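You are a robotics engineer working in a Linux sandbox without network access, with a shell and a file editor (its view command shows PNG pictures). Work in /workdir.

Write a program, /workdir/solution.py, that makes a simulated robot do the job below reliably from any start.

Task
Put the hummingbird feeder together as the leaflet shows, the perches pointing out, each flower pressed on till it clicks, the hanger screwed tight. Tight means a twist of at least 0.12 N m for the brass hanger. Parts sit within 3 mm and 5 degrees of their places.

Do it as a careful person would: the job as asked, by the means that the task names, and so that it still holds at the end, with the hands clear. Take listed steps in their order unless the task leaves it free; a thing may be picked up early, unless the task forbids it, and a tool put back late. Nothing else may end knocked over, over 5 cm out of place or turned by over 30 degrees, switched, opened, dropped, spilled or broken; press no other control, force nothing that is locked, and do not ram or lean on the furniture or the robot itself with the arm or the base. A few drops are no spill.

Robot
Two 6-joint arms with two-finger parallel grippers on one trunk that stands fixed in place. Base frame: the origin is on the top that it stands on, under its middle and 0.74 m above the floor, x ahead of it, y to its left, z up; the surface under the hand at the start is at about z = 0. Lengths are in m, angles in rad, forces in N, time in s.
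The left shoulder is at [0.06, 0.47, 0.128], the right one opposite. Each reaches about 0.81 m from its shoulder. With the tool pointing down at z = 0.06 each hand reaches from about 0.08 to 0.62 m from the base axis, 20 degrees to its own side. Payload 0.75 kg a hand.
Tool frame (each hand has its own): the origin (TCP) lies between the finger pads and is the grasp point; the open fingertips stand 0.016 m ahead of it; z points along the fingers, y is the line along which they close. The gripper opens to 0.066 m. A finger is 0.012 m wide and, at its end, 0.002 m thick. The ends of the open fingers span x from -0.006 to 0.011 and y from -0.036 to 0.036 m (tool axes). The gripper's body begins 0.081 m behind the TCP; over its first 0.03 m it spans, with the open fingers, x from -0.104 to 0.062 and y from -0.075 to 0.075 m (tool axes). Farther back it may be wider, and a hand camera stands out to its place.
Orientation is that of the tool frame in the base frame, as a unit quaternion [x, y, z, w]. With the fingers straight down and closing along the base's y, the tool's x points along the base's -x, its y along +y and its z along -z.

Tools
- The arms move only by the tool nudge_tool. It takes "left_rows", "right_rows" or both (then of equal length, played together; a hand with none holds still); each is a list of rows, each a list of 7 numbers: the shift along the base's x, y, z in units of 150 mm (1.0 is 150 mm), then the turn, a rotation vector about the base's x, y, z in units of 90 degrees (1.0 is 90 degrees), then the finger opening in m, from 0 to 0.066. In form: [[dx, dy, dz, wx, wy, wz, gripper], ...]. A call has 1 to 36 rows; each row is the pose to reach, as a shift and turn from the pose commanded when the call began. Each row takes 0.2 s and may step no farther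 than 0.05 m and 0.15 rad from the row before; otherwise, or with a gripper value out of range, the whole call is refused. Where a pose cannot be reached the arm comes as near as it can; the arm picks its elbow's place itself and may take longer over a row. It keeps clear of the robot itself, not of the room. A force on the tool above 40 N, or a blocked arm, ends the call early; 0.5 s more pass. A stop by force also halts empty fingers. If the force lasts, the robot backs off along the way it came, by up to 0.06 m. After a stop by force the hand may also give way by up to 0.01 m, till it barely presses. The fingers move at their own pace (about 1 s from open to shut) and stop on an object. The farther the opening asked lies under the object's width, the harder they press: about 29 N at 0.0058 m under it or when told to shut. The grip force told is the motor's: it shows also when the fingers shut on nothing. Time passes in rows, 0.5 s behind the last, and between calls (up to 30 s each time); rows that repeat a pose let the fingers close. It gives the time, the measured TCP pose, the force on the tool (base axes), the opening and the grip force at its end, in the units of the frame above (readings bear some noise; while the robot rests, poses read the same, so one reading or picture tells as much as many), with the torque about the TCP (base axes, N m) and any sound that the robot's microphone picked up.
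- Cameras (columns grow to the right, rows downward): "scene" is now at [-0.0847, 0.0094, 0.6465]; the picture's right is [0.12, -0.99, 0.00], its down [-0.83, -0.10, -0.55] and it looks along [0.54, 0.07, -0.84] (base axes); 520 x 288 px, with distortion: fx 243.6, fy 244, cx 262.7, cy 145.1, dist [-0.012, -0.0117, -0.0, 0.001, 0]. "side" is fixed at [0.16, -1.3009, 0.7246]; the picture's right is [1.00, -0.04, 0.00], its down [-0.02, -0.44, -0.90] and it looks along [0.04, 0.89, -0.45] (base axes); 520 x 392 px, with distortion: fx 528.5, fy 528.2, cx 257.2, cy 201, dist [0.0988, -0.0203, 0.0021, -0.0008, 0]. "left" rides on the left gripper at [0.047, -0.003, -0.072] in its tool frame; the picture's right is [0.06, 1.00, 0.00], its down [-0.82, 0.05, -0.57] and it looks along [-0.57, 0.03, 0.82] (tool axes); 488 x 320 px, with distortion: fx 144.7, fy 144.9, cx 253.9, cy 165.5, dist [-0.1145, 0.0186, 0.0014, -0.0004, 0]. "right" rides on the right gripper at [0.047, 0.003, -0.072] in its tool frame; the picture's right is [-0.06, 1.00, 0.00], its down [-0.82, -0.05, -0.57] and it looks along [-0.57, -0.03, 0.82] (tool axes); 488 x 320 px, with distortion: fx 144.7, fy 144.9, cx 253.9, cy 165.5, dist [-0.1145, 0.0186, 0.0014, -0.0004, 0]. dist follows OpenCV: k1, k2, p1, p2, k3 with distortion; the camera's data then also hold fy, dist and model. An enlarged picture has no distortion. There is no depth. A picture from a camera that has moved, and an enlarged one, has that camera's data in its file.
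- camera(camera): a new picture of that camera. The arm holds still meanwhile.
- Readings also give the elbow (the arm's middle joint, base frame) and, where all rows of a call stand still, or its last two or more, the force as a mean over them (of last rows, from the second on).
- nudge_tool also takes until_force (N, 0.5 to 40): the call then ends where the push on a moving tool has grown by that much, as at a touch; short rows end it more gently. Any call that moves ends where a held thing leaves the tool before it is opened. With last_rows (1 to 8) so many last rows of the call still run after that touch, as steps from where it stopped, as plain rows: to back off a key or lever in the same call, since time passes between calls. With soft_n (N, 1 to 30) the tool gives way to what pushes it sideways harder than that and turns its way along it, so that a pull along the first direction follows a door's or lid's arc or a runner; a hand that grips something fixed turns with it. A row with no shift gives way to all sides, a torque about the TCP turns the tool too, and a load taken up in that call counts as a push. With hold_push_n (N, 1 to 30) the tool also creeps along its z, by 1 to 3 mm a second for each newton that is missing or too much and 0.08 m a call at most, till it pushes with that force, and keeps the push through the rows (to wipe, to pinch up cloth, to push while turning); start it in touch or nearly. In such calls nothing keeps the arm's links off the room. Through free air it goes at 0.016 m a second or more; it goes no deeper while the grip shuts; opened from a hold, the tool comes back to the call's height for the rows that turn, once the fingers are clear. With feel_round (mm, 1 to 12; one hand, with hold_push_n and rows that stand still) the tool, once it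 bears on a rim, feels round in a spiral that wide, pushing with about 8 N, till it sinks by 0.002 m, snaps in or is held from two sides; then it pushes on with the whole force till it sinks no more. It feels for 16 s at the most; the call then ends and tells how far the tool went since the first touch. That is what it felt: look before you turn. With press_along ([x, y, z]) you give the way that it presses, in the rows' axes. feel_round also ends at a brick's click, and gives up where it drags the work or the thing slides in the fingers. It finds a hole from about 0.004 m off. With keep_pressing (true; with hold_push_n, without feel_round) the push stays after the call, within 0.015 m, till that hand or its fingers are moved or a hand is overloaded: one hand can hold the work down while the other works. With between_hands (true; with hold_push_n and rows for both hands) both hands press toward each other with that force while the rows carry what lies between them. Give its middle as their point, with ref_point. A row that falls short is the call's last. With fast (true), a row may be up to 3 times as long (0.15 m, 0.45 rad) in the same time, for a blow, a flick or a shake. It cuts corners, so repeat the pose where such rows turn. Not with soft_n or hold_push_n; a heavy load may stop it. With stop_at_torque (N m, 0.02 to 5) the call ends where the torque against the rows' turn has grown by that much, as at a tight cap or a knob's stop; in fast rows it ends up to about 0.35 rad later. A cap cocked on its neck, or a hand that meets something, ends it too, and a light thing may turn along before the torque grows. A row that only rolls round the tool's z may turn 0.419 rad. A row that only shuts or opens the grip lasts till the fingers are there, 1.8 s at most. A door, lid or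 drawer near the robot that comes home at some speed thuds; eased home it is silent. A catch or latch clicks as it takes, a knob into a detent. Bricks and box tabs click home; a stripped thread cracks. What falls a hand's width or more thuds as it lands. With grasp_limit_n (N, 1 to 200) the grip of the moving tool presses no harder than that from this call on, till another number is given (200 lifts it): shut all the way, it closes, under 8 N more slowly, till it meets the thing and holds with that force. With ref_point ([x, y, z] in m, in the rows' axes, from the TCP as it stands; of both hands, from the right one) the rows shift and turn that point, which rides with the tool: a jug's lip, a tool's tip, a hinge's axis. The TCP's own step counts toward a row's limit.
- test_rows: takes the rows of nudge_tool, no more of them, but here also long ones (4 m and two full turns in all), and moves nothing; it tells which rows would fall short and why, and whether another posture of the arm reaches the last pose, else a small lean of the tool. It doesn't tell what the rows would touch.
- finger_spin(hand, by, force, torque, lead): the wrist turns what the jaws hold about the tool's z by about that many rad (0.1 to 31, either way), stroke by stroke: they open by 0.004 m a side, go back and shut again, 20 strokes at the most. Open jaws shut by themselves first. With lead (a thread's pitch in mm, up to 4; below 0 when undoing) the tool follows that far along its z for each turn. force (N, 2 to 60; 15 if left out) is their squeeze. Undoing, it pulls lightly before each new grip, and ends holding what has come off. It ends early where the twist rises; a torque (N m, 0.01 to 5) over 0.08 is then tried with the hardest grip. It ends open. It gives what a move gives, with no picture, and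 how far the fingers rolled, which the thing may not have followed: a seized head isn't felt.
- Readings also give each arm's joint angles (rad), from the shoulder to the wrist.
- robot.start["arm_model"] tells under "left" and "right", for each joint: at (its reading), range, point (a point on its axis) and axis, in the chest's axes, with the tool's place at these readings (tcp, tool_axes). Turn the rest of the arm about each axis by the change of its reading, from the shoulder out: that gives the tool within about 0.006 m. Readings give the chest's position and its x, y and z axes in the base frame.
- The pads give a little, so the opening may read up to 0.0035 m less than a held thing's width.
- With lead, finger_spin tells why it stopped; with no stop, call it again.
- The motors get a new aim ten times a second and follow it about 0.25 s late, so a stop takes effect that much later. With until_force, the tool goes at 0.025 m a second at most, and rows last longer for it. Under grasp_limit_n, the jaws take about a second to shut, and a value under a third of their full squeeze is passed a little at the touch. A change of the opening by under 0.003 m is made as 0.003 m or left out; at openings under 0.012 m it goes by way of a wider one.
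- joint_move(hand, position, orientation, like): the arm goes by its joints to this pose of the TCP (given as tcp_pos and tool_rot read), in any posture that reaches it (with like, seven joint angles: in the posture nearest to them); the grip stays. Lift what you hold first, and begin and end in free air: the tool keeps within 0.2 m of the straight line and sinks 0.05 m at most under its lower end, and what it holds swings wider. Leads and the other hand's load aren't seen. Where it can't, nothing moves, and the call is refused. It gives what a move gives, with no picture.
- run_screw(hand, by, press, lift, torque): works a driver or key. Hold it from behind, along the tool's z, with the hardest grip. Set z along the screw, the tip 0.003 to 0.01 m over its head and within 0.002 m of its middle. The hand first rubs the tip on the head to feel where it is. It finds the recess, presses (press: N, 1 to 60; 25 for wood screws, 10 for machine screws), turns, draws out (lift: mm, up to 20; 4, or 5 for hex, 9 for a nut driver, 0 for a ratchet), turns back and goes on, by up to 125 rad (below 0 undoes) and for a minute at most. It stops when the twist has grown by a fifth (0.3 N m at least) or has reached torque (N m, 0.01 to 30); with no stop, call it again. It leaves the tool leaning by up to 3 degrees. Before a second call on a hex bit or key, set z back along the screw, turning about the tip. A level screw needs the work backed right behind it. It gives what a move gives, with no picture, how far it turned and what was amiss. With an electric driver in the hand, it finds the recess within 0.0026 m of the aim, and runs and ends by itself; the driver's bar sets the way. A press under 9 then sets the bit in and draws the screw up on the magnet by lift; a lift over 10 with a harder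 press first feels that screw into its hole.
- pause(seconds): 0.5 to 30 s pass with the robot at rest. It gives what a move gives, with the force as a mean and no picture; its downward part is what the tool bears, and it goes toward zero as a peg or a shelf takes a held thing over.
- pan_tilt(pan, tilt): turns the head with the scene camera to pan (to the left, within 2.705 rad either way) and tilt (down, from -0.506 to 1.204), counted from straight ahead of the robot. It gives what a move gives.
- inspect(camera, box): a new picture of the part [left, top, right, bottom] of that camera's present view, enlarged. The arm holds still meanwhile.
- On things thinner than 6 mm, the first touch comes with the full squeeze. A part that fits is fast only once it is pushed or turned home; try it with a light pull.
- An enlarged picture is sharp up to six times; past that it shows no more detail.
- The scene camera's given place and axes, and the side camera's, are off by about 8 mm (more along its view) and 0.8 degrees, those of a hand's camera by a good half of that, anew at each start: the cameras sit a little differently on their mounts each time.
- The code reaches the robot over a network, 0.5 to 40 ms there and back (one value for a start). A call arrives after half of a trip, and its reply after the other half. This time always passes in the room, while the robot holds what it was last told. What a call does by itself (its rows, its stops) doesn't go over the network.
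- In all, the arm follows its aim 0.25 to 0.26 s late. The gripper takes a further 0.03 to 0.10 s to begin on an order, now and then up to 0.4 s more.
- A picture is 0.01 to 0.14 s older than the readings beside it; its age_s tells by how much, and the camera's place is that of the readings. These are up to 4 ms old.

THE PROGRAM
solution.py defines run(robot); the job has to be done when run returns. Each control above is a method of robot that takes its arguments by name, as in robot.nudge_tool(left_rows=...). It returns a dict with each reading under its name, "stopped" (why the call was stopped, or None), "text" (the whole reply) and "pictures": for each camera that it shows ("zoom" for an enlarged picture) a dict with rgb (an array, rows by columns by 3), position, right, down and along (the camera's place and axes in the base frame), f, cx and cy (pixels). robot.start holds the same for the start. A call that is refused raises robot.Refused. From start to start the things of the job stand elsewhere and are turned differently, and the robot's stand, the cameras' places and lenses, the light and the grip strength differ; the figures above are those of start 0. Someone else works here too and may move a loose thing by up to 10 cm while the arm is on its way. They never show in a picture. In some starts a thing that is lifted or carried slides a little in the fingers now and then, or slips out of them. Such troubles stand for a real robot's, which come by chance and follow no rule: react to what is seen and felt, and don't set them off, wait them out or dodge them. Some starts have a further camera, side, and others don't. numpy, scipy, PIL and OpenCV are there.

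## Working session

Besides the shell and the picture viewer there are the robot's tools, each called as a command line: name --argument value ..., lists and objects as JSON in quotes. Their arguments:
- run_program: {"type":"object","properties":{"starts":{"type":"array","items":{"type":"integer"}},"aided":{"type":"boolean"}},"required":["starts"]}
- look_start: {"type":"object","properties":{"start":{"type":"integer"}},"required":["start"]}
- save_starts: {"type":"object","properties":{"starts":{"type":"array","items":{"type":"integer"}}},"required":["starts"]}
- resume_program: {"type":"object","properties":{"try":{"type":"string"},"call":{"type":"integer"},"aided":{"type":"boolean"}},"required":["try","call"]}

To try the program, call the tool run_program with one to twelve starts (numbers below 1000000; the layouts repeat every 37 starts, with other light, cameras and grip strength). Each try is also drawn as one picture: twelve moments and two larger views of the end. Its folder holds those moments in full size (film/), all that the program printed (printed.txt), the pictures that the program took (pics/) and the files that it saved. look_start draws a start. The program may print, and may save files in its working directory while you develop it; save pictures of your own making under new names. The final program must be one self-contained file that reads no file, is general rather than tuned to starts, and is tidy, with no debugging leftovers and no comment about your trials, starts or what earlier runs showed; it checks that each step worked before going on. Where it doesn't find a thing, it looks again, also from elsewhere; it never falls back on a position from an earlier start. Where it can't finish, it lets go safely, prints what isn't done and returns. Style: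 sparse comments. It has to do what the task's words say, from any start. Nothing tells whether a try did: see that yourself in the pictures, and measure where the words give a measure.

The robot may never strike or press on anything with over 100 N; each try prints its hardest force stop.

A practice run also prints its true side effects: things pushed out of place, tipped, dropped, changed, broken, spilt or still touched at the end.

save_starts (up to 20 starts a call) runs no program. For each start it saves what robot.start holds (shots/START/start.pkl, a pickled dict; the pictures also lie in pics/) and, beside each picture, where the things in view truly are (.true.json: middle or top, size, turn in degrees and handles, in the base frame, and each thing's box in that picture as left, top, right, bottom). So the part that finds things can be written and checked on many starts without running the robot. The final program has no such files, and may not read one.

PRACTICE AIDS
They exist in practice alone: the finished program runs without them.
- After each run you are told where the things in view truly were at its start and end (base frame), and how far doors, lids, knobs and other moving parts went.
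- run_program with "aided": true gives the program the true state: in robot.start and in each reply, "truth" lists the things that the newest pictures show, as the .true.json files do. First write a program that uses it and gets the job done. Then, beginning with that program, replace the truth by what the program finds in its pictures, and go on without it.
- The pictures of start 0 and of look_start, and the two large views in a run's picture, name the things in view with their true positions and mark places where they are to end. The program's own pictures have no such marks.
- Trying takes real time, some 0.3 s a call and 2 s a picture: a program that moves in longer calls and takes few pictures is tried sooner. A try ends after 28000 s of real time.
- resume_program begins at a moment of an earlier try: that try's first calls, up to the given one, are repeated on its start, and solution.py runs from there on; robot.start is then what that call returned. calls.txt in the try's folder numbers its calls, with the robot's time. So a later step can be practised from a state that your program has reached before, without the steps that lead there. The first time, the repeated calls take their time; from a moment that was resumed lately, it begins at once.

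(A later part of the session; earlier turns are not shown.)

```bash
cd /workdir && wc -l src/*.py tools/* && cat src/a_geo.py src/b_chain.py src/c_picture.py
```

```text
  233 src/a_geo.py
   70 src/b_chain.py
   78 src/c_picture.py
  146 src/d_fit.py
  114 src/e_parts.py
  265 src/f_arm.py
  168 src/g_sight.py
   67 src/h_calibrate.py
  167 src/i_plan.py
  395 src/j_job.py
    1 tools/b.sh
    5 tools/build.py
    9 tools/dbg.py
  119 tools/dev.py
   16 tools/draw.py
   10 tools/lib.py
   15 tools/mont.py
   19 tools/truth.py
 1897 total
import copy
import functools
import itertools
import re

import cv2
import numpy as np
from scipy.optimize import least_squares
from scipy.spatial import ConvexHull
from scipy.spatial.transform import Rotation

X, Y, Z = np.eye(3)
DEG = np.pi / 180


def norm(v):
    return np.linalg.norm(v, axis=-1)


def unit(v):
    v = np.asarray(v, float)
    return v / np.maximum(norm(v), 1e-12)[..., None]


def rot(w):
    return cv2.Rodrigues(np.asarray(w, float))[0]


def rotvec(R):
    return Rotation.from_matrix(R[:3, :3]).as_rotvec()


def pose(p=(0, 0, 0), R=None):
    T = np.eye(4)
    T[:3, 3] = p
    if R is not None:
        T[:3, :3] = R
    return T


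def turn(w):
    return pose(R=rot(w))


def inv(T):
    return pose(-T[:3, :3].T @ T[:3, 3], T[:3, :3].T)


def apply(T, P):
    return np.asarray(P, float) @ T[:3, :3].T + T[:3, 3]


def angle(a, b):
    return np.arctan2(norm(np.cross(a, b)), np.dot(a, b))


def align(a, b):
    """The least rotation that takes direction a to b."""
    return rot(unit(np.cross(a, b)) * angle(a, b))


def heading(a):
    return np.array([np.cos(a), np.sin(a), 0.0])


def bearing(v):
    return np.arctan2(v[1], v[0])


def flat(v):
    return np.asarray(v, float) * [1, 1, 0]


def raised(T, by):
    return pose(Z * by) @ T


def swung(T, w, about):
    """T turned by the rotation vector w about a point."""
    return pose(about) @ turn(w) @ pose(-about) @ T


def wrap(a, period=2 * np.pi):
    return (a + period / 2) % period - period / 2


def frame(z, x):
    z = unit(z)
    y = unit(np.cross(z, x))
    return np.column_stack([np.cross(y, z), y, z])


def along(a, b, step):
    n = max(1, int(norm(b - a) / step))
    return a + (np.arange(n)[:, None] + 0.5) / n * (b - a), np.tile(unit(b - a), (n, 1))


class Tube:
    """A cylinder about the z of its frame, hollow if inner is given."""

    def __init__(self, outer, z0, z1, inner=0.0, at=(0, 0, 0), R=None, solid=True, drawn="tbs"):
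        self.outer, self.inner, self.z0, self.z1 = outer, inner, z0, z1
        self.T, self.solid, self.drawn = pose(at, R), solid, drawn
        self.back = inv(self.T)
        self.middle, self.size = apply(self.T, Z * (z0 + z1) / 2), np.hypot(outer, (z1 - z0) / 2)

    def moved(self, T):
        T = T @ self.T
        return Tube(self.outer, self.z0, self.z1, self.inner, T[:3, 3], T[:3, :3], self.solid, self.drawn)

    def hit(self, eye, dirs, grow=0.0):
        o, d = apply(self.back, eye), dirs @ self.T[:3, :3]
        a = np.maximum(d[:, 0] ** 2 + d[:, 1] ** 2, 1e-12)
        mid = -(d[:, :2] @ o[:2]) / a
        near = o[0] ** 2 + o[1] ** 2 - a * mid ** 2

        def span(r):
            half = np.sqrt(np.maximum(r * r - near, 0) / a)
            return mid - half, mid + half

        dz = np.where(np.abs(d[:, 2]) < 1e-9, 1e-9, d[:, 2])
        s0, s1 = (self.z0 - grow - o[2]) / dz, (self.z1 + grow - o[2]) / dz
        t0, t1 = span(self.outer + grow)
        t0, t1 = np.maximum(t0, np.minimum(s0, s1)), np.minimum(t1, np.maximum(s0, s1))
        if self.inner:
            h0, h1 = span(self.inner - grow)
            t0 = np.where((t0 >= h0) & (t0 < h1), h1, t0)
        return np.where((t0 < t1) & (t1 > 0), t0, np.inf)

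    def distance(self, P):
        Q = apply(self.back, P)
        r = np.hypot(Q[:, 0], Q[:, 1])
        a = np.maximum(r - self.outer, self.inner - r) if self.inner else r - self.outer
        b = np.maximum(Q[:, 2] - self.z1, self.z0 - Q[:, 2])
        return np.hypot(np.maximum(a, 0), np.maximum(b, 0)) + np.minimum(np.maximum(a, b), 0)

    def edges(self, eye, step):
        o, out = apply(self.back, eye), []
        circles = dict(t=(self.outer, self.z1), b=(self.outer, self.z0),
                       T=(self.inner, self.z1), B=(self.inner, self.z0))
        for key, (r, z) in circles.items():
            if key in self.drawn:
                n = max(8, int(2 * np.pi * r / step))
                c, s = np.cos(np.arange(n) * 2 * np.pi / n), np.sin(np.arange(n) * 2 * np.pi / n)
                out.append((np.column_stack([r * c, r * s, np.full(n, z)]), np.column_stack([-s, c, 0 * c])))
        far = np.hypot(o[0], o[1])
        if "s" in self.drawn and far > self.outer:
            for side in (-1, 1):
                p = self.outer * heading(bearing(o) + side * np.arccos(self.outer / far))
                out.append(along(p + Z * self.z0, p + Z * self.z1, step))
        return [(apply(self.T, P), D @ self.T[:3, :3].T) for P, D in out]


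class Block:
    """The convex hull of some corners."""

    def __init__(self, corners, solid=True, lines=None):
        self.corners, self.solid = np.array(corners, float), solid
        self.middle = self.corners.mean(0)
        self.size = norm(self.corners - self.middle).max()
        hull = ConvexHull(self.corners)
        self.planes = hull.equations[np.unique(hull.equations.round(5), axis=0, return_index=True)[1]]
        on = np.abs(self.corners @ self.planes[:, :3].T + self.planes[:, 3]) < 1e-3
        self.lines = lines if lines is not None else [
            (i, j) for i in range(len(on)) for j in range(i) if (on[i] & on[j]).sum() > 1]

    def moved(self, T):
        return Block(apply(T, self.corners), self.solid, self.lines)

    def hit(self, eye, dirs, grow=0.0):
        slope = dirs @ self.planes[:, :3].T
        slope = np.where(np.abs(slope) < 1e-9, 1e-9, slope)
        t = (np.reshape(grow, (-1, 1)) - (self.planes[:, :3] @ eye + self.planes[:, 3])) / slope
        t0, t1 = np.where(slope < 0, t, -np.inf).max(1), np.where(slope > 0, t, np.inf).min(1)
        return np.where((t0 < t1) & (t1 > 0), t0, np.inf)

    def distance(self, P):
        return (P @ self.planes[:, :3].T + self.planes[:, 3]).max(1)

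    def edges(self, eye, step):
        return [along(self.corners[i], self.corners[j], step) for i, j in self.lines]


def box(xs, ys, zs, T=np.eye(4), **options):
    return Block(apply(T, [(x, y, z) for x in xs for y in ys for z in zs]), **options)


def first_hit(shapes, eye, dirs, grow=0.0):
    t = np.full(len(dirs), np.inf)
    for shape in shapes:
        if shape.solid:
            to = shape.middle - eye
            near = to @ to - (dirs @ to) ** 2 < (shape.size + 2 * grow) ** 2
            if near.any():
                t[near] = np.minimum(t[near], shape.hit(eye, dirs[near], grow))
    return t


class Model:
    """Shapes, each with the name of its colour."""

    def __init__(self, colour, shapes):
        self.shapes, self.colours = list(shapes), [colour] * len(shapes)

    def plus(self, other, T=np.eye(4)):
        both = Model(None, self.shapes + [shape.moved(T) for shape in other.shapes])
        both.colours = self.colours + other.colours
        return both

    def distance(self, P):
        """The least distance of these points from the model, below 0 if one is inside."""
        return min(shape.distance(P).min(initial=1e3) for shape in self.shapes if shape.solid)

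    def points(self):
        """Points all over its edges."""
        eyes = [500 * heading(k * np.pi / 4) + 30 * Z for k in range(3)]
        P = np.vstack([P for eye in eyes for shape in self.shapes for P, _ in shape.edges(eye, 2.5)])
        return P[np.unique(P.round(1), axis=0, return_index=True)[1]]

    def edges(self, eye, step, gap):
        """Visible edge points, their directions, the side of the background (0: neither) and their shapes."""
        found = [(P, D, np.full(len(P), k)) for k, shape in enumerate(self.shapes) for P, D in shape.edges(eye, step)]
        P, D, owner = (np.concatenate(v) for v in zip(*found))
        far, dirs = norm(P - eye), unit(P - eye)
        solid = np.array([shape.solid for shape in self.shapes])[owner]
        seen = norm(np.cross(dirs, D)) > 0.12
        for k, shape in enumerate(self.shapes):
            if shape.solid:
                seen &= shape.hit(eye, dirs, np.where((owner == k) | ~solid, -0.03, 0.03)) > far
        P, D = P[seen], D[seen]
        side = unit(np.cross(D, P - eye)) * gap
        free = np.isinf(first_hit(self.shapes, eye, unit(np.vstack([P + side, P - side]) - eye))).reshape(2, -1)
        return P, D, free[0].astype(int) - free[1], owner[seen]
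JOINTS = [0, 1, 3, 4, 5, 6]


def read_pose(reply, hand):
    return pose(np.array(reply[hand + "_tcp_pos"]) * 1000,
                Rotation.from_quat(reply[hand + "_tool_rot"]).as_matrix())


def twist(A, B):
    """Shift and turn, in base axes, from pose A to pose B."""
    return np.r_[B[:3, 3] - A[:3, 3], rotvec(B[:3, :3] @ A[:3, :3].T)]


class Chain:
    """Kinematics of one arm."""

    def __init__(self, start, hand):
        model = start["arm_model"][hand]
        chest = pose(np.array(start["chest position"]) * 1000, np.array(start["chest axes"]).T)
        self.home = np.array(model["at"])[JOINTS]
        self.low, self.high = np.array(model["range"])[JOINTS].T
        self.points = apply(chest, np.array(model["point"])[JOINTS] * 1000)
        self.axes = unit(np.array(model["axis"])[JOINTS] @ chest[:3, :3].T)
        tool = np.array(model["tool_axes"])
        self.tool = chest @ pose(np.array(model["tcp"]) * 1000, frame(tool[2], tool[0]))
        self.span = norm(self.points[2] - self.points[1]) + norm(self.points[4] - self.points[2]) - 2

    def links(self, q):
        T, points, axes = np.eye(4), [], []
        for point, axis, by in zip(self.points, self.axes, q - self.home):
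            points.append(apply(T, point))
            axes.append(T[:3, :3] @ axis)
            R = rot(axis * by)
            T = T @ pose(point - R @ point, R)
        return T @ self.tool, np.array(points), np.array(axes)

    def forward(self, q):
        return self.links(q)[0]

    def jacobian(self, q):
        T, points, axes = self.links(q)
        return T, np.vstack([np.cross(axes, T[:3, 3] - points).T, axes.T])

    def refine(self, goal, q):
        for _ in range(40):
            T, J = self.jacobian(q)
            e = twist(T, goal)
            if norm(e[:3]) < 0.005 and norm(e[3:]) < 2e-5:
                return q
            W = np.array([1, 1, 1, 200, 200, 200])
            J = J * W[:, None]
            dq = np.linalg.solve(J.T @ J + 4 * np.eye(6), J.T @ (e * W))
            q = q + dq * min(1, 0.4 / np.abs(dq).max())
        return None

    def inverse(self, goal, margin=0.08):
        """The elbow-up joint angles for a tool pose, or None if it is out of reach."""
        wrist = apply(goal, apply(inv(self.tool), self.points[4])) - self.points[0]
        was = self.points[4] - self.points[0]
        swing = wrap(bearing(wrist) - bearing(was)) * self.axes[0, 2]
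        if norm(wrist + self.points[0] - self.points[1]) > self.span:
            return None
        q = np.array([self.home[0] + swing, 0.2, 1.5, 0, 1.4, 0])
        T, _, axes = self.links(q)
        q[5] = bearing(T[:3, :3].T @ align(goal[:3, 2], T[:3, 2]) @ goal[:3, 0]) * (axes[5] @ T[:3, 2])
        q = self.refine(goal, q)
        if q is None or abs(q[3]) > 1.6:
            return None
        q[5] = wrap(q[5])
        return q if (q > self.low + margin).all() and (q < self.high - margin).all() else None
class Picture:
    """One picture with its lens. `place` is the camera's pose; `hidden` lists models in the way, with their poses."""

    def __init__(self, data):
        self.rgb = np.asarray(data["rgb"])
        self.height, self.width = self.rgb.shape[:2]
        self.f = float(data["f"])
        self.K = np.array([[self.f, 0, data["cx"]], [0, data.get("fy", self.f), data["cy"]], [0, 0, 1]], float)
        self.dist = np.array(data.get("dist", np.zeros(5)), float)
        self.place = pose(np.array(data["position"]) * 1000, frame(data["along"], data["right"]))
        self.smooth = cv2.GaussianBlur(self.rgb.astype(np.float32), (0, 0), 0.7)
        self.tints, self.hidden = {}, []

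    def project(self, P):
        P = np.atleast_2d(P)
        z = np.maximum(P[:, 2], 0.35 * np.hypot(P[:, 0], P[:, 1]) + 1e-6)
        x, y = P[:, 0] / z, P[:, 1] / z
        if self.dist.any():
            k1, k2, p1, p2, k3 = self.dist
            r = x * x + y * y
            x, y = x * k + 2 * p1 * x * y + p2 * (r + 2 * x * x), y * k + 2 * p2 * x * y + p1 * (r + 2 * y * y)
        return np.column_stack([x * self.K[0, 0] + self.K[0, 2], y * self.K[1, 1] + self.K[1, 2]])

    def rays(self, uv):
        uv = np.asarray(uv, float).reshape(-1, 1, 2)
        xy = cv2.undistortPointsIter(uv, self.K, self.dist, None, None, (cv2.TERM_CRITERIA_COUNT, 30, 0))[:, 0]
        return unit(np.column_stack([xy, np.ones(len(xy))]))

    def pixels(self, P):
        return self.project(apply(inv(self.place), P))

    def ground(self, uv, z):
        dirs = self.rays(uv) @ self.place[:3, :3].T
        return self.place[:3, 3] + dirs * ((z - self.place[2, 3]) / np.minimum(dirs[:, 2], -0.05))[:, None]

    def depth(self, P, things, grow):
        """How far the lines of sight to these points run before they meet one of the things."""
        far = np.full(len(P), np.inf)
        for model, T in things:
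            eye, Q = apply(inv(T), self.place[:3, 3]), apply(inv(T), P)
            far = np.minimum(far, first_hit(model.shapes, eye, unit(Q - eye), grow))
        return far

    def clear(self, P):
        """Which of these points nothing hides."""
        return self.depth(P, self.hidden, 0.6) > norm(P - self.place[:3, 3])

    def scale(self, point):
        """Pixels to the millimetre."""
        return self.f / norm(point - self.place[:3, 3])

    def behind(self, *things):
        """The same picture with more things in the way."""
        pic = copy.copy(self)
        pic.hidden = self.hidden + list(things)
        return pic

    def shows(self, uv, border=0):
        return ((uv >= border) & (uv <= np.array([self.width, self.height]) - 1 - border)).all(1)


def sample(image, uv):
    uv = np.asarray(uv, np.float32)
    return cv2.remap(image, uv[..., 0], uv[..., 1], cv2.INTER_LINEAR, borderMode=cv2.BORDER_REPLICATE)


def enlarged(robot, camera, lens, uv):
    size = np.array([lens.width, lens.height])
    low, high = np.clip(uv.min(0), 0, size), np.clip(uv.max(0), 0, size)
    half = size / 2 * np.clip(((high - low) / size).max(), 1 / 6, 1)
    middle = np.clip((low + high) / 2, half, size - half)
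    reply = robot.inspect(camera=camera, box=[int(round(v)) for v in (*(middle - half), *(middle + half))])
    return Picture(reply["pictures"]["zoom"])


def ball(centre, radius):
    return centre + radius * unit([(x, y, z) for x in (-1, 0, 1) for y in (-1, 0, 1) for z in (-1, 0, 1)])
```

```bash
cd /workdir && cat src/d_fit.py src/e_parts.py
```

```text
def ramp(v, lo, hi):
    return np.clip((v - lo) / (hi - lo), 0, 1)


def tint(pic, name):
    """How well each pixel suits a part's colour, from 0 to 1."""
    if name not in pic.tints:
        h, s, v = np.moveaxis(cv2.cvtColor(pic.smooth / 255, cv2.COLOR_RGB2HSV), 2, 0)

        def hue(mid, full, none):
            return ramp(np.abs(wrap(h - mid, 360)), none, full)

        if name == "red":
            out = hue(-8, 15, 23) * ramp(s, 0.15, 0.35) * ramp(v, 0.05, 0.12)
        elif name == "yellow":
            out = hue(52, 12, 20) * ramp(s, 0.42, 0.62) * ramp(v, 0.1, 0.25)
        elif name == "brass":
            out = hue(45, 14, 24) * ramp(s, 0.48, 0.68) * ramp(v, 0.08, 0.2)
        elif name == "green":
            out = hue(112, 30, 45) * ramp(s, 0.25, 0.42)
        elif name == "teal":
            out = hue(174, 14, 26) * ramp(s, 0.25, 0.45) * ramp(v, 0.1, 0.25)
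        elif name == "brown":
            out = hue(19, 5, 9) * ramp(s, 0.3, 0.42)
        elif name == "wood":
            out = hue(38, 16, 26) * ramp(s, 0.14, 0.22)
        elif name == "dark":
            out = ramp(v, 0.5, 0.2) * ramp(s * v, 0.16, 0.08)
        else:
            out = ramp(pic.smooth.min(2) / 255, 0.3, 1.0) * 2.5
        pic.tints[name] = out.astype(np.float32)
    return pic.tints[name]


class Outline:
    """The edges that a picture should show of a model at the pose W."""

    def __init__(self, pic, model, W, spacing=4.0):
        self.pic, T = pic, inv(pic.place) @ W
        eye = inv(T)[:3, 3]
        pixel = norm(eye) / pic.f
        P, D, side, owner = model.edges(eye, spacing * pixel, 1.5 * pixel)
        Q, D = apply(T, P), D @ T[:3, :3].T
        uv = pic.project(Q)
        keep = pic.shows(uv, 3) & (Q[:, 2] > 15) & pic.clear(apply(W, P))
        self.share = (keep & (side != 0)).sum() / max(1, (side != 0).sum())
        P, Q, D, uv, side = P[keep], Q[keep], D[keep], uv[keep], side[keep]
        self.P, self.uv, self.outer, self.colours = P, uv, side != 0, np.array(model.colours)[owner[keep]]
        self.tangent = unit(pic.project(Q + 0.05 * D) - uv)
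        away = pic.project(Q + 0.05 * unit(np.cross(D, Q)) * np.where(side < 0, -1, 1)[:, None]) - uv
        self.normal = self.tangent[:, ::-1] * [1, -1]
        self.normal *= np.sign((self.normal * away).sum(1))[:, None]

    def search(self, reach):
        """Find the places and strengths of the best steps in the picture across each edge point."""
        s = np.arange(-reach - 3, reach + 4)
        grid = self.uv[:, None] + s[None, :, None] * self.normal[:, None]
        line = sum(sample(self.pic.smooth, grid + k * self.tangent[:, None]) for k in (-1.3, 0, 1.3)) / 3
        step = norm(line[:, 2:] - line[:, :-2])
        a, b, c = step[:, 1:-3], step[:, 2:-2], step[:, 3:-1]
        strength = np.where((b >= a) & (b > c), b * b / (b * b + 14.0 ** 2), 0)
        place = s[3:-3] + 0.5 * (a - c) / np.minimum(a - 2 * b + c, -1e-6) * (strength > 0)
        own = np.zeros(grid.shape[:2])
        for colour in set(self.colours):
            own[self.colours == colour] = sample(tint(self.pic, colour), grid[self.colours == colour])
        drop = ramp(own[:, 1:-5] - own[:, 5:-1], -0.02, 0.2)
        strength = strength * np.where(self.outer[:, None], 0.08 + drop, 0.6)
        best = np.argsort(-strength, 1)[:, :6]
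        self.steps, self.strength = np.take_along_axis(place, best, 1), np.take_along_axis(strength, best, 1)

    def pull(self, W, blur):
        """Normal equations for a shift and turn of the model in its own axes."""
        T = inv(self.pic.place) @ W
        Q = apply(T, self.P)
        uv = self.pic.project(Q)
        G = np.column_stack([((self.pic.project(Q + 0.01 * a) - uv) * self.normal).sum(1) for a in T[:3, :3].T]) * 100
        J = np.hstack([G, np.cross(self.P, G)])
        off = self.steps - ((uv - self.uv) * self.normal).sum(1)[:, None]
        self.met = np.minimum(1, (self.strength * np.exp(-0.5 * (off / 1.2) ** 2)).max(1) / 0.5)
        share = self.strength * np.exp(-0.5 * (off / blur) ** 2)
        total = share.sum(1) + 1e-9
        weight = total / (total + 0.15) * np.minimum(1, total + 0.3) * min(1, 80 / len(total)) / (0.5 * blur) ** 2
        return J.T @ (J * weight[:, None]), J.T @ (weight * (share * off).sum(1) / total)


def nudged(T, d):
    """T shifted and turned by d, in its own axes."""
    return T @ pose(d[:3], rot(d[3:]))


def difference(A, B):
    """The nudge from A to B."""
    off = inv(A) @ B
    return np.r_[off[:3, 3], rotvec(off)]


def trust(shift, degrees, R=np.eye(3), at=(0, 0, 0)):
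    """Weights for a prior with these spreads of the point `at`, along and about the axes R."""
    lever = np.eye(6)
    lever[:3, 3:] = np.cross(np.eye(3), at).T
    root = np.kron(np.eye(2), R.T) @ lever / np.r_[np.broadcast_to(shift, 3), np.broadcast_to(degrees, 3) * DEG][:, None]
    return root.T @ root


class Fit:
    """A model's edges pulled onto those of some pictures. `score` is the share of its outline that was met.

    The prior holds the weights of six deviations from `expected`, the first guess if there is none."""

    def __init__(self, pics, model, W, reach, prior, expected=None):
        expected = W if expected is None else expected
        self.pics, self.model = pics, model
        self.W, self.score, self.inner, self.share = W, 0.0, 0.0, 0.0
        for span, blurs in ((reach, np.geomspace(reach / 2, 2, 6)), (5, (2, 1.5, 1.2, 1, 1)), (3, (1, 0.8, 0.8))):
            lines = [Outline(pic, model, W) for pic in pics]
            lines = [line for line in lines if line.outer.sum() >= 8]
            if not lines:
                return
            for line in lines:
                line.search(int(span))
            for blur in blurs:
                H, g = map(sum, zip(*(line.pull(W, blur) for line in lines)))
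                damping = np.diag([0.02] * 3 + [30] * 3)
                W = nudged(W, np.linalg.solve(H + prior + damping, g + prior @ difference(W, expected)))
        self.W, self.weights, self.share = W, H, max(line.share for line in lines)
        self.score = np.mean([line.met[line.outer].mean() for line in lines])
        self.inner = np.mean([line.met[~line.outer].sum() / max(8, (~line.outer).sum()) for line in lines])


def slide(pic, model, W, reach):
    """Swing the model across the picture to where its outline suits its colour best."""
    line = Outline(pic, model, W, spacing=6.0)
    if line.outer.sum() < 8:
        return W, 0.0
    stride = max(1.5, reach / 14)
    s = np.arange(-14, 15) * stride
    shifts, score = np.stack(np.meshgrid(s, s), -1).reshape(-1, 1, 2), 0
    for colour in set(line.colours[line.outer]):
        own = cv2.GaussianBlur(tint(pic, colour), (0, 0), stride * 0.7)
        mine = line.outer & (line.colours == colour)
        uv, out = line.uv[mine] + shifts, 1.5 * stride * line.normal[mine]
        score += np.clip(sample(own, uv - out) - sample(own, uv + out), -0.2, 0.6).sum(1) / 0.6 / line.outer.sum()
    best = np.argmax(score * (1 - 0.1 * (norm(shifts[:, 0]) / reach) ** 2))
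    a, b = pic.rays(line.uv.mean(0) + [(0, 0), shifts[best, 0]]) @ pic.place[:3, :3].T
    eye, middle = pic.place[:3, 3], apply(W, line.P.mean(0))
    return pose((align(a, b) - np.eye(3)) @ (middle - eye)) @ W, score[best]
QUARTERS = [turn(Z * k * np.pi / 2) for k in range(4)]
TIPS = np.array([2.5, 0, 15.3])


class Hold:
    """A way to grip a part: the point between the jaws, the width there and how far the tips reach past it."""

    def __init__(self, point, width, depth, penalty=0.0):
        self.point, self.width, self.depth, self.penalty = np.array(point, float), width, depth, penalty


class Kind:
    """A sort of part.

    Its seats are poses in the basin's axes, and it fits them in `spins` ways. Lowered onto one, it can first
    catch at the height `entry`, and is out of everything's way at `clear`. `mark` is the middle of its bulk."""

    def __init__(self, name, model, mark, holds, seats=(), spins=24, entry=0.0, clear=45.0):
        self.name, self.model, self.mark, self.holds = name, model, np.array(mark, float), holds
        self.seats, self.spins, self.entry, self.clear = seats, spins, entry, clear
        self.colour, self.points = model.colours[0], model.points()
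        self.radius = norm(self.points - self.mark).max()
        self.bounds = Model(None, [Tube(norm(flat(self.points)).max(), 0, self.points[:, 2].max())])

    def lowest(self, W):
        return apply(W, self.points)[:, 2].min()


def basin_shapes():
    shapes = [Tube(70, 29, 30, 67, drawn="tT"), Tube(69.8, 1.7, 29, 65, drawn="b"), Tube(65, 1, 3, drawn=""),
              Tube(8, 3, 54, drawn="s")]
    for T in QUARTERS:
        at = apply(T, [46, 0, 0])
        shapes += [box((66, 92), (-9.05, 9.05), (0.55, 7.5), T), box((79.1, 86.9), (-3.9, 3.9), (7.5, 21.7), T),
                   Tube(8.1, 3, 43.6, at=at, drawn="s"), Tube(5.45, 30, 45.6, at=at, drawn="t")]
    return shapes


def perch_shapes():
    return [box((-7.35, 7.35), (-7.35, 7.35), (0, 16)), box((-4.45, 4.45), (-4.45, 4.45), (15.99, 16.01), solid=False),
            box((6.35, 31), (-2.9, 2.9), (0.8, 5.4)), Tube(2.8, -24, 24, at=(31, 0, 3), R=rot(X * np.pi / 2))]


def cover_shapes():
    holes = [Tube(8.2, 0, 9.5, at=apply(T, [46, 0, 0]), solid=False, drawn="t") for T in QUARTERS]
    return [Tube(74.2, 0, 9.5, drawn="tb"), Tube(16, 9.5, 34, 8.4, drawn="tTs")] + holes


def flower_shapes():
    petals = [Tube(8.85, 20, 22.4, at=9.1 * heading(k * 72 * DEG), drawn="tb") for k in range(5)]
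    return [Tube(11.4, 0, 20, 9.1, drawn="bsB"), Tube(4.5, 20, 20.7, drawn="t", solid=False),
            Tube(8, 20, 20.6, drawn="")] + petals


def hanger_shapes():
    shapes = [Tube(12, 0, 16), Tube(2.3, 16, 50, drawn="s")]
    for k in range(16):
        out = np.array([np.cos(k * np.pi / 8), 0, np.sin(k * np.pi / 8)])
        shapes.append(Tube(2.3, -2.75, 2.75, at=out * 12.6 + Z * 62.6, R=frame(np.cross(out, Y), Y), drawn="s"))
    return shapes


def around(radius, z):
    return [T @ pose([radius, 0, z]) for T in QUARTERS]


BASIN = Kind("basin", Model("white", basin_shapes()).plus(Model("brass", [Tube(2.5, 54, 94, drawn="ts")])),
             (0, 0, 20), [Hold((0, 0, 45), 16, 7)])
PERCH = Kind("perch", Model("red", perch_shapes()), (2, 0, 9), [Hold((0, 0, 10.5), 14.7, 4.3)],
             around(83, 7.5), spins=1, entry=14.2)
GASKET = Kind("gasket", Model("teal", [Tube(70, 8.2, 10.5, 62.7, drawn="tbT"), Tube(65, 0, 8.2, 62.7, drawn="bB")]),
              (0, 0, 6), [Hold((0, 66.35, 8), 7.3, 5)], [pose(Z * 21.8)], entry=8.2, clear=86)
COVER = Kind("cover", Model("red", cover_shapes()), (0, 0, 10), [Hold((0, 0, 22), 32, 8)],
             [pose(Z * 25.3)], spins=4, entry=13.3, clear=82)
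GUARD = Kind("bee guard", Model("dark", [Tube(4, 1.5, 15.3, drawn="s"), Tube(3, 0, 2, drawn="b"),
                                         Tube(7.45, 15.3, 23.4), Tube(5.5, 20, 24.8, drawn="t")]),
             (0, 0, 17), [Hold((0, 0, 19.8), 14.9, 3.3)], around(46, 30.3), entry=15.3)
FLOWER = Kind("flower", Model("yellow", flower_shapes()), (0, 0, 16),
              [Hold((0, 0, 21.2), 35.4, 5), Hold((0, 0, 7), 22.8, 4, 1.0)], around(46, 34.8), entry=20.3)
MOAT = Kind("ant moat", Model("green", [Tube(25, 20, 21, 21.8, drawn="tT"), Tube(22, 0, 20, 21, drawn="b"),
                                        Tube(21.8, 0, 3, 3.5, drawn=""), Tube(8, 3, 25, 3.5, drawn="tTs")]),
            (0, 0, 14), [Hold((0, 0, 20), 16, 5), Hold((0, 0, 20.5), 50, 5, 1.5)], [pose(Z * 59.3)],
            entry=34.7, clear=58)
HANGER = Kind("hanger", Model("brass", hanger_shapes()), (0, 0, 9), [Hold((0, 0, 8.5), 24, 4.5)],
              [pose(Z * 84.3)], entry=9.7, clear=35)
STEPS = [PERCH, GASKET, COVER, GUARD, FLOWER, MOAT, HANGER]


@functools.lru_cache(None)
def fingers(gap):
    tip = [(x, y, TIPS[2]) for y in (0, 1.5) for x in (8, -2)]
    waist = [(x, y, -25) for y in (4, 20) for x in (15.8, -16.6)]
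    knee = [(x, y, z) for y in (4.5, 23) for x, z in ((23, -40), (30, -50), (26, -60), (-25, -55))]
    shapes = []
    for side in (-1, 1):
        for corners, lines in ((tip + waist, [(0, 1), (0, 2), (0, 4), (2, 6), (1, 5)]), (waist + knee, [])):
            shapes.append(Block([(x, side * (gap / 2 + y), z) for x, y, z in corners], lines=lines))
    return Model("dark", shapes)


@functools.lru_cache(None)
def gripper(gap):
    """The fingers with the rail, the camera, the motor and the wrist."""
    def slab(profile, half):
        return Block([(x, y, z) for x, z in profile for y in (-half, half)])

    return fingers(gap).plus(Model("dark", [
        box((-20, 20), (-75, 75), (-95, -73)), slab([(35, -66), (57, -70), (65, -82), (44, -135), (0, -95)], 22),
        slab([(0, -81), (-95, -96), (-104, -121), (-60, -135), (0, -135)], 27), box((-35, 44), (-35, 35), (-205, -95))]))


@functools.lru_cache(None)
def corners(gap):
    return np.vstack([shape.corners for shape in gripper(gap).shapes])
```

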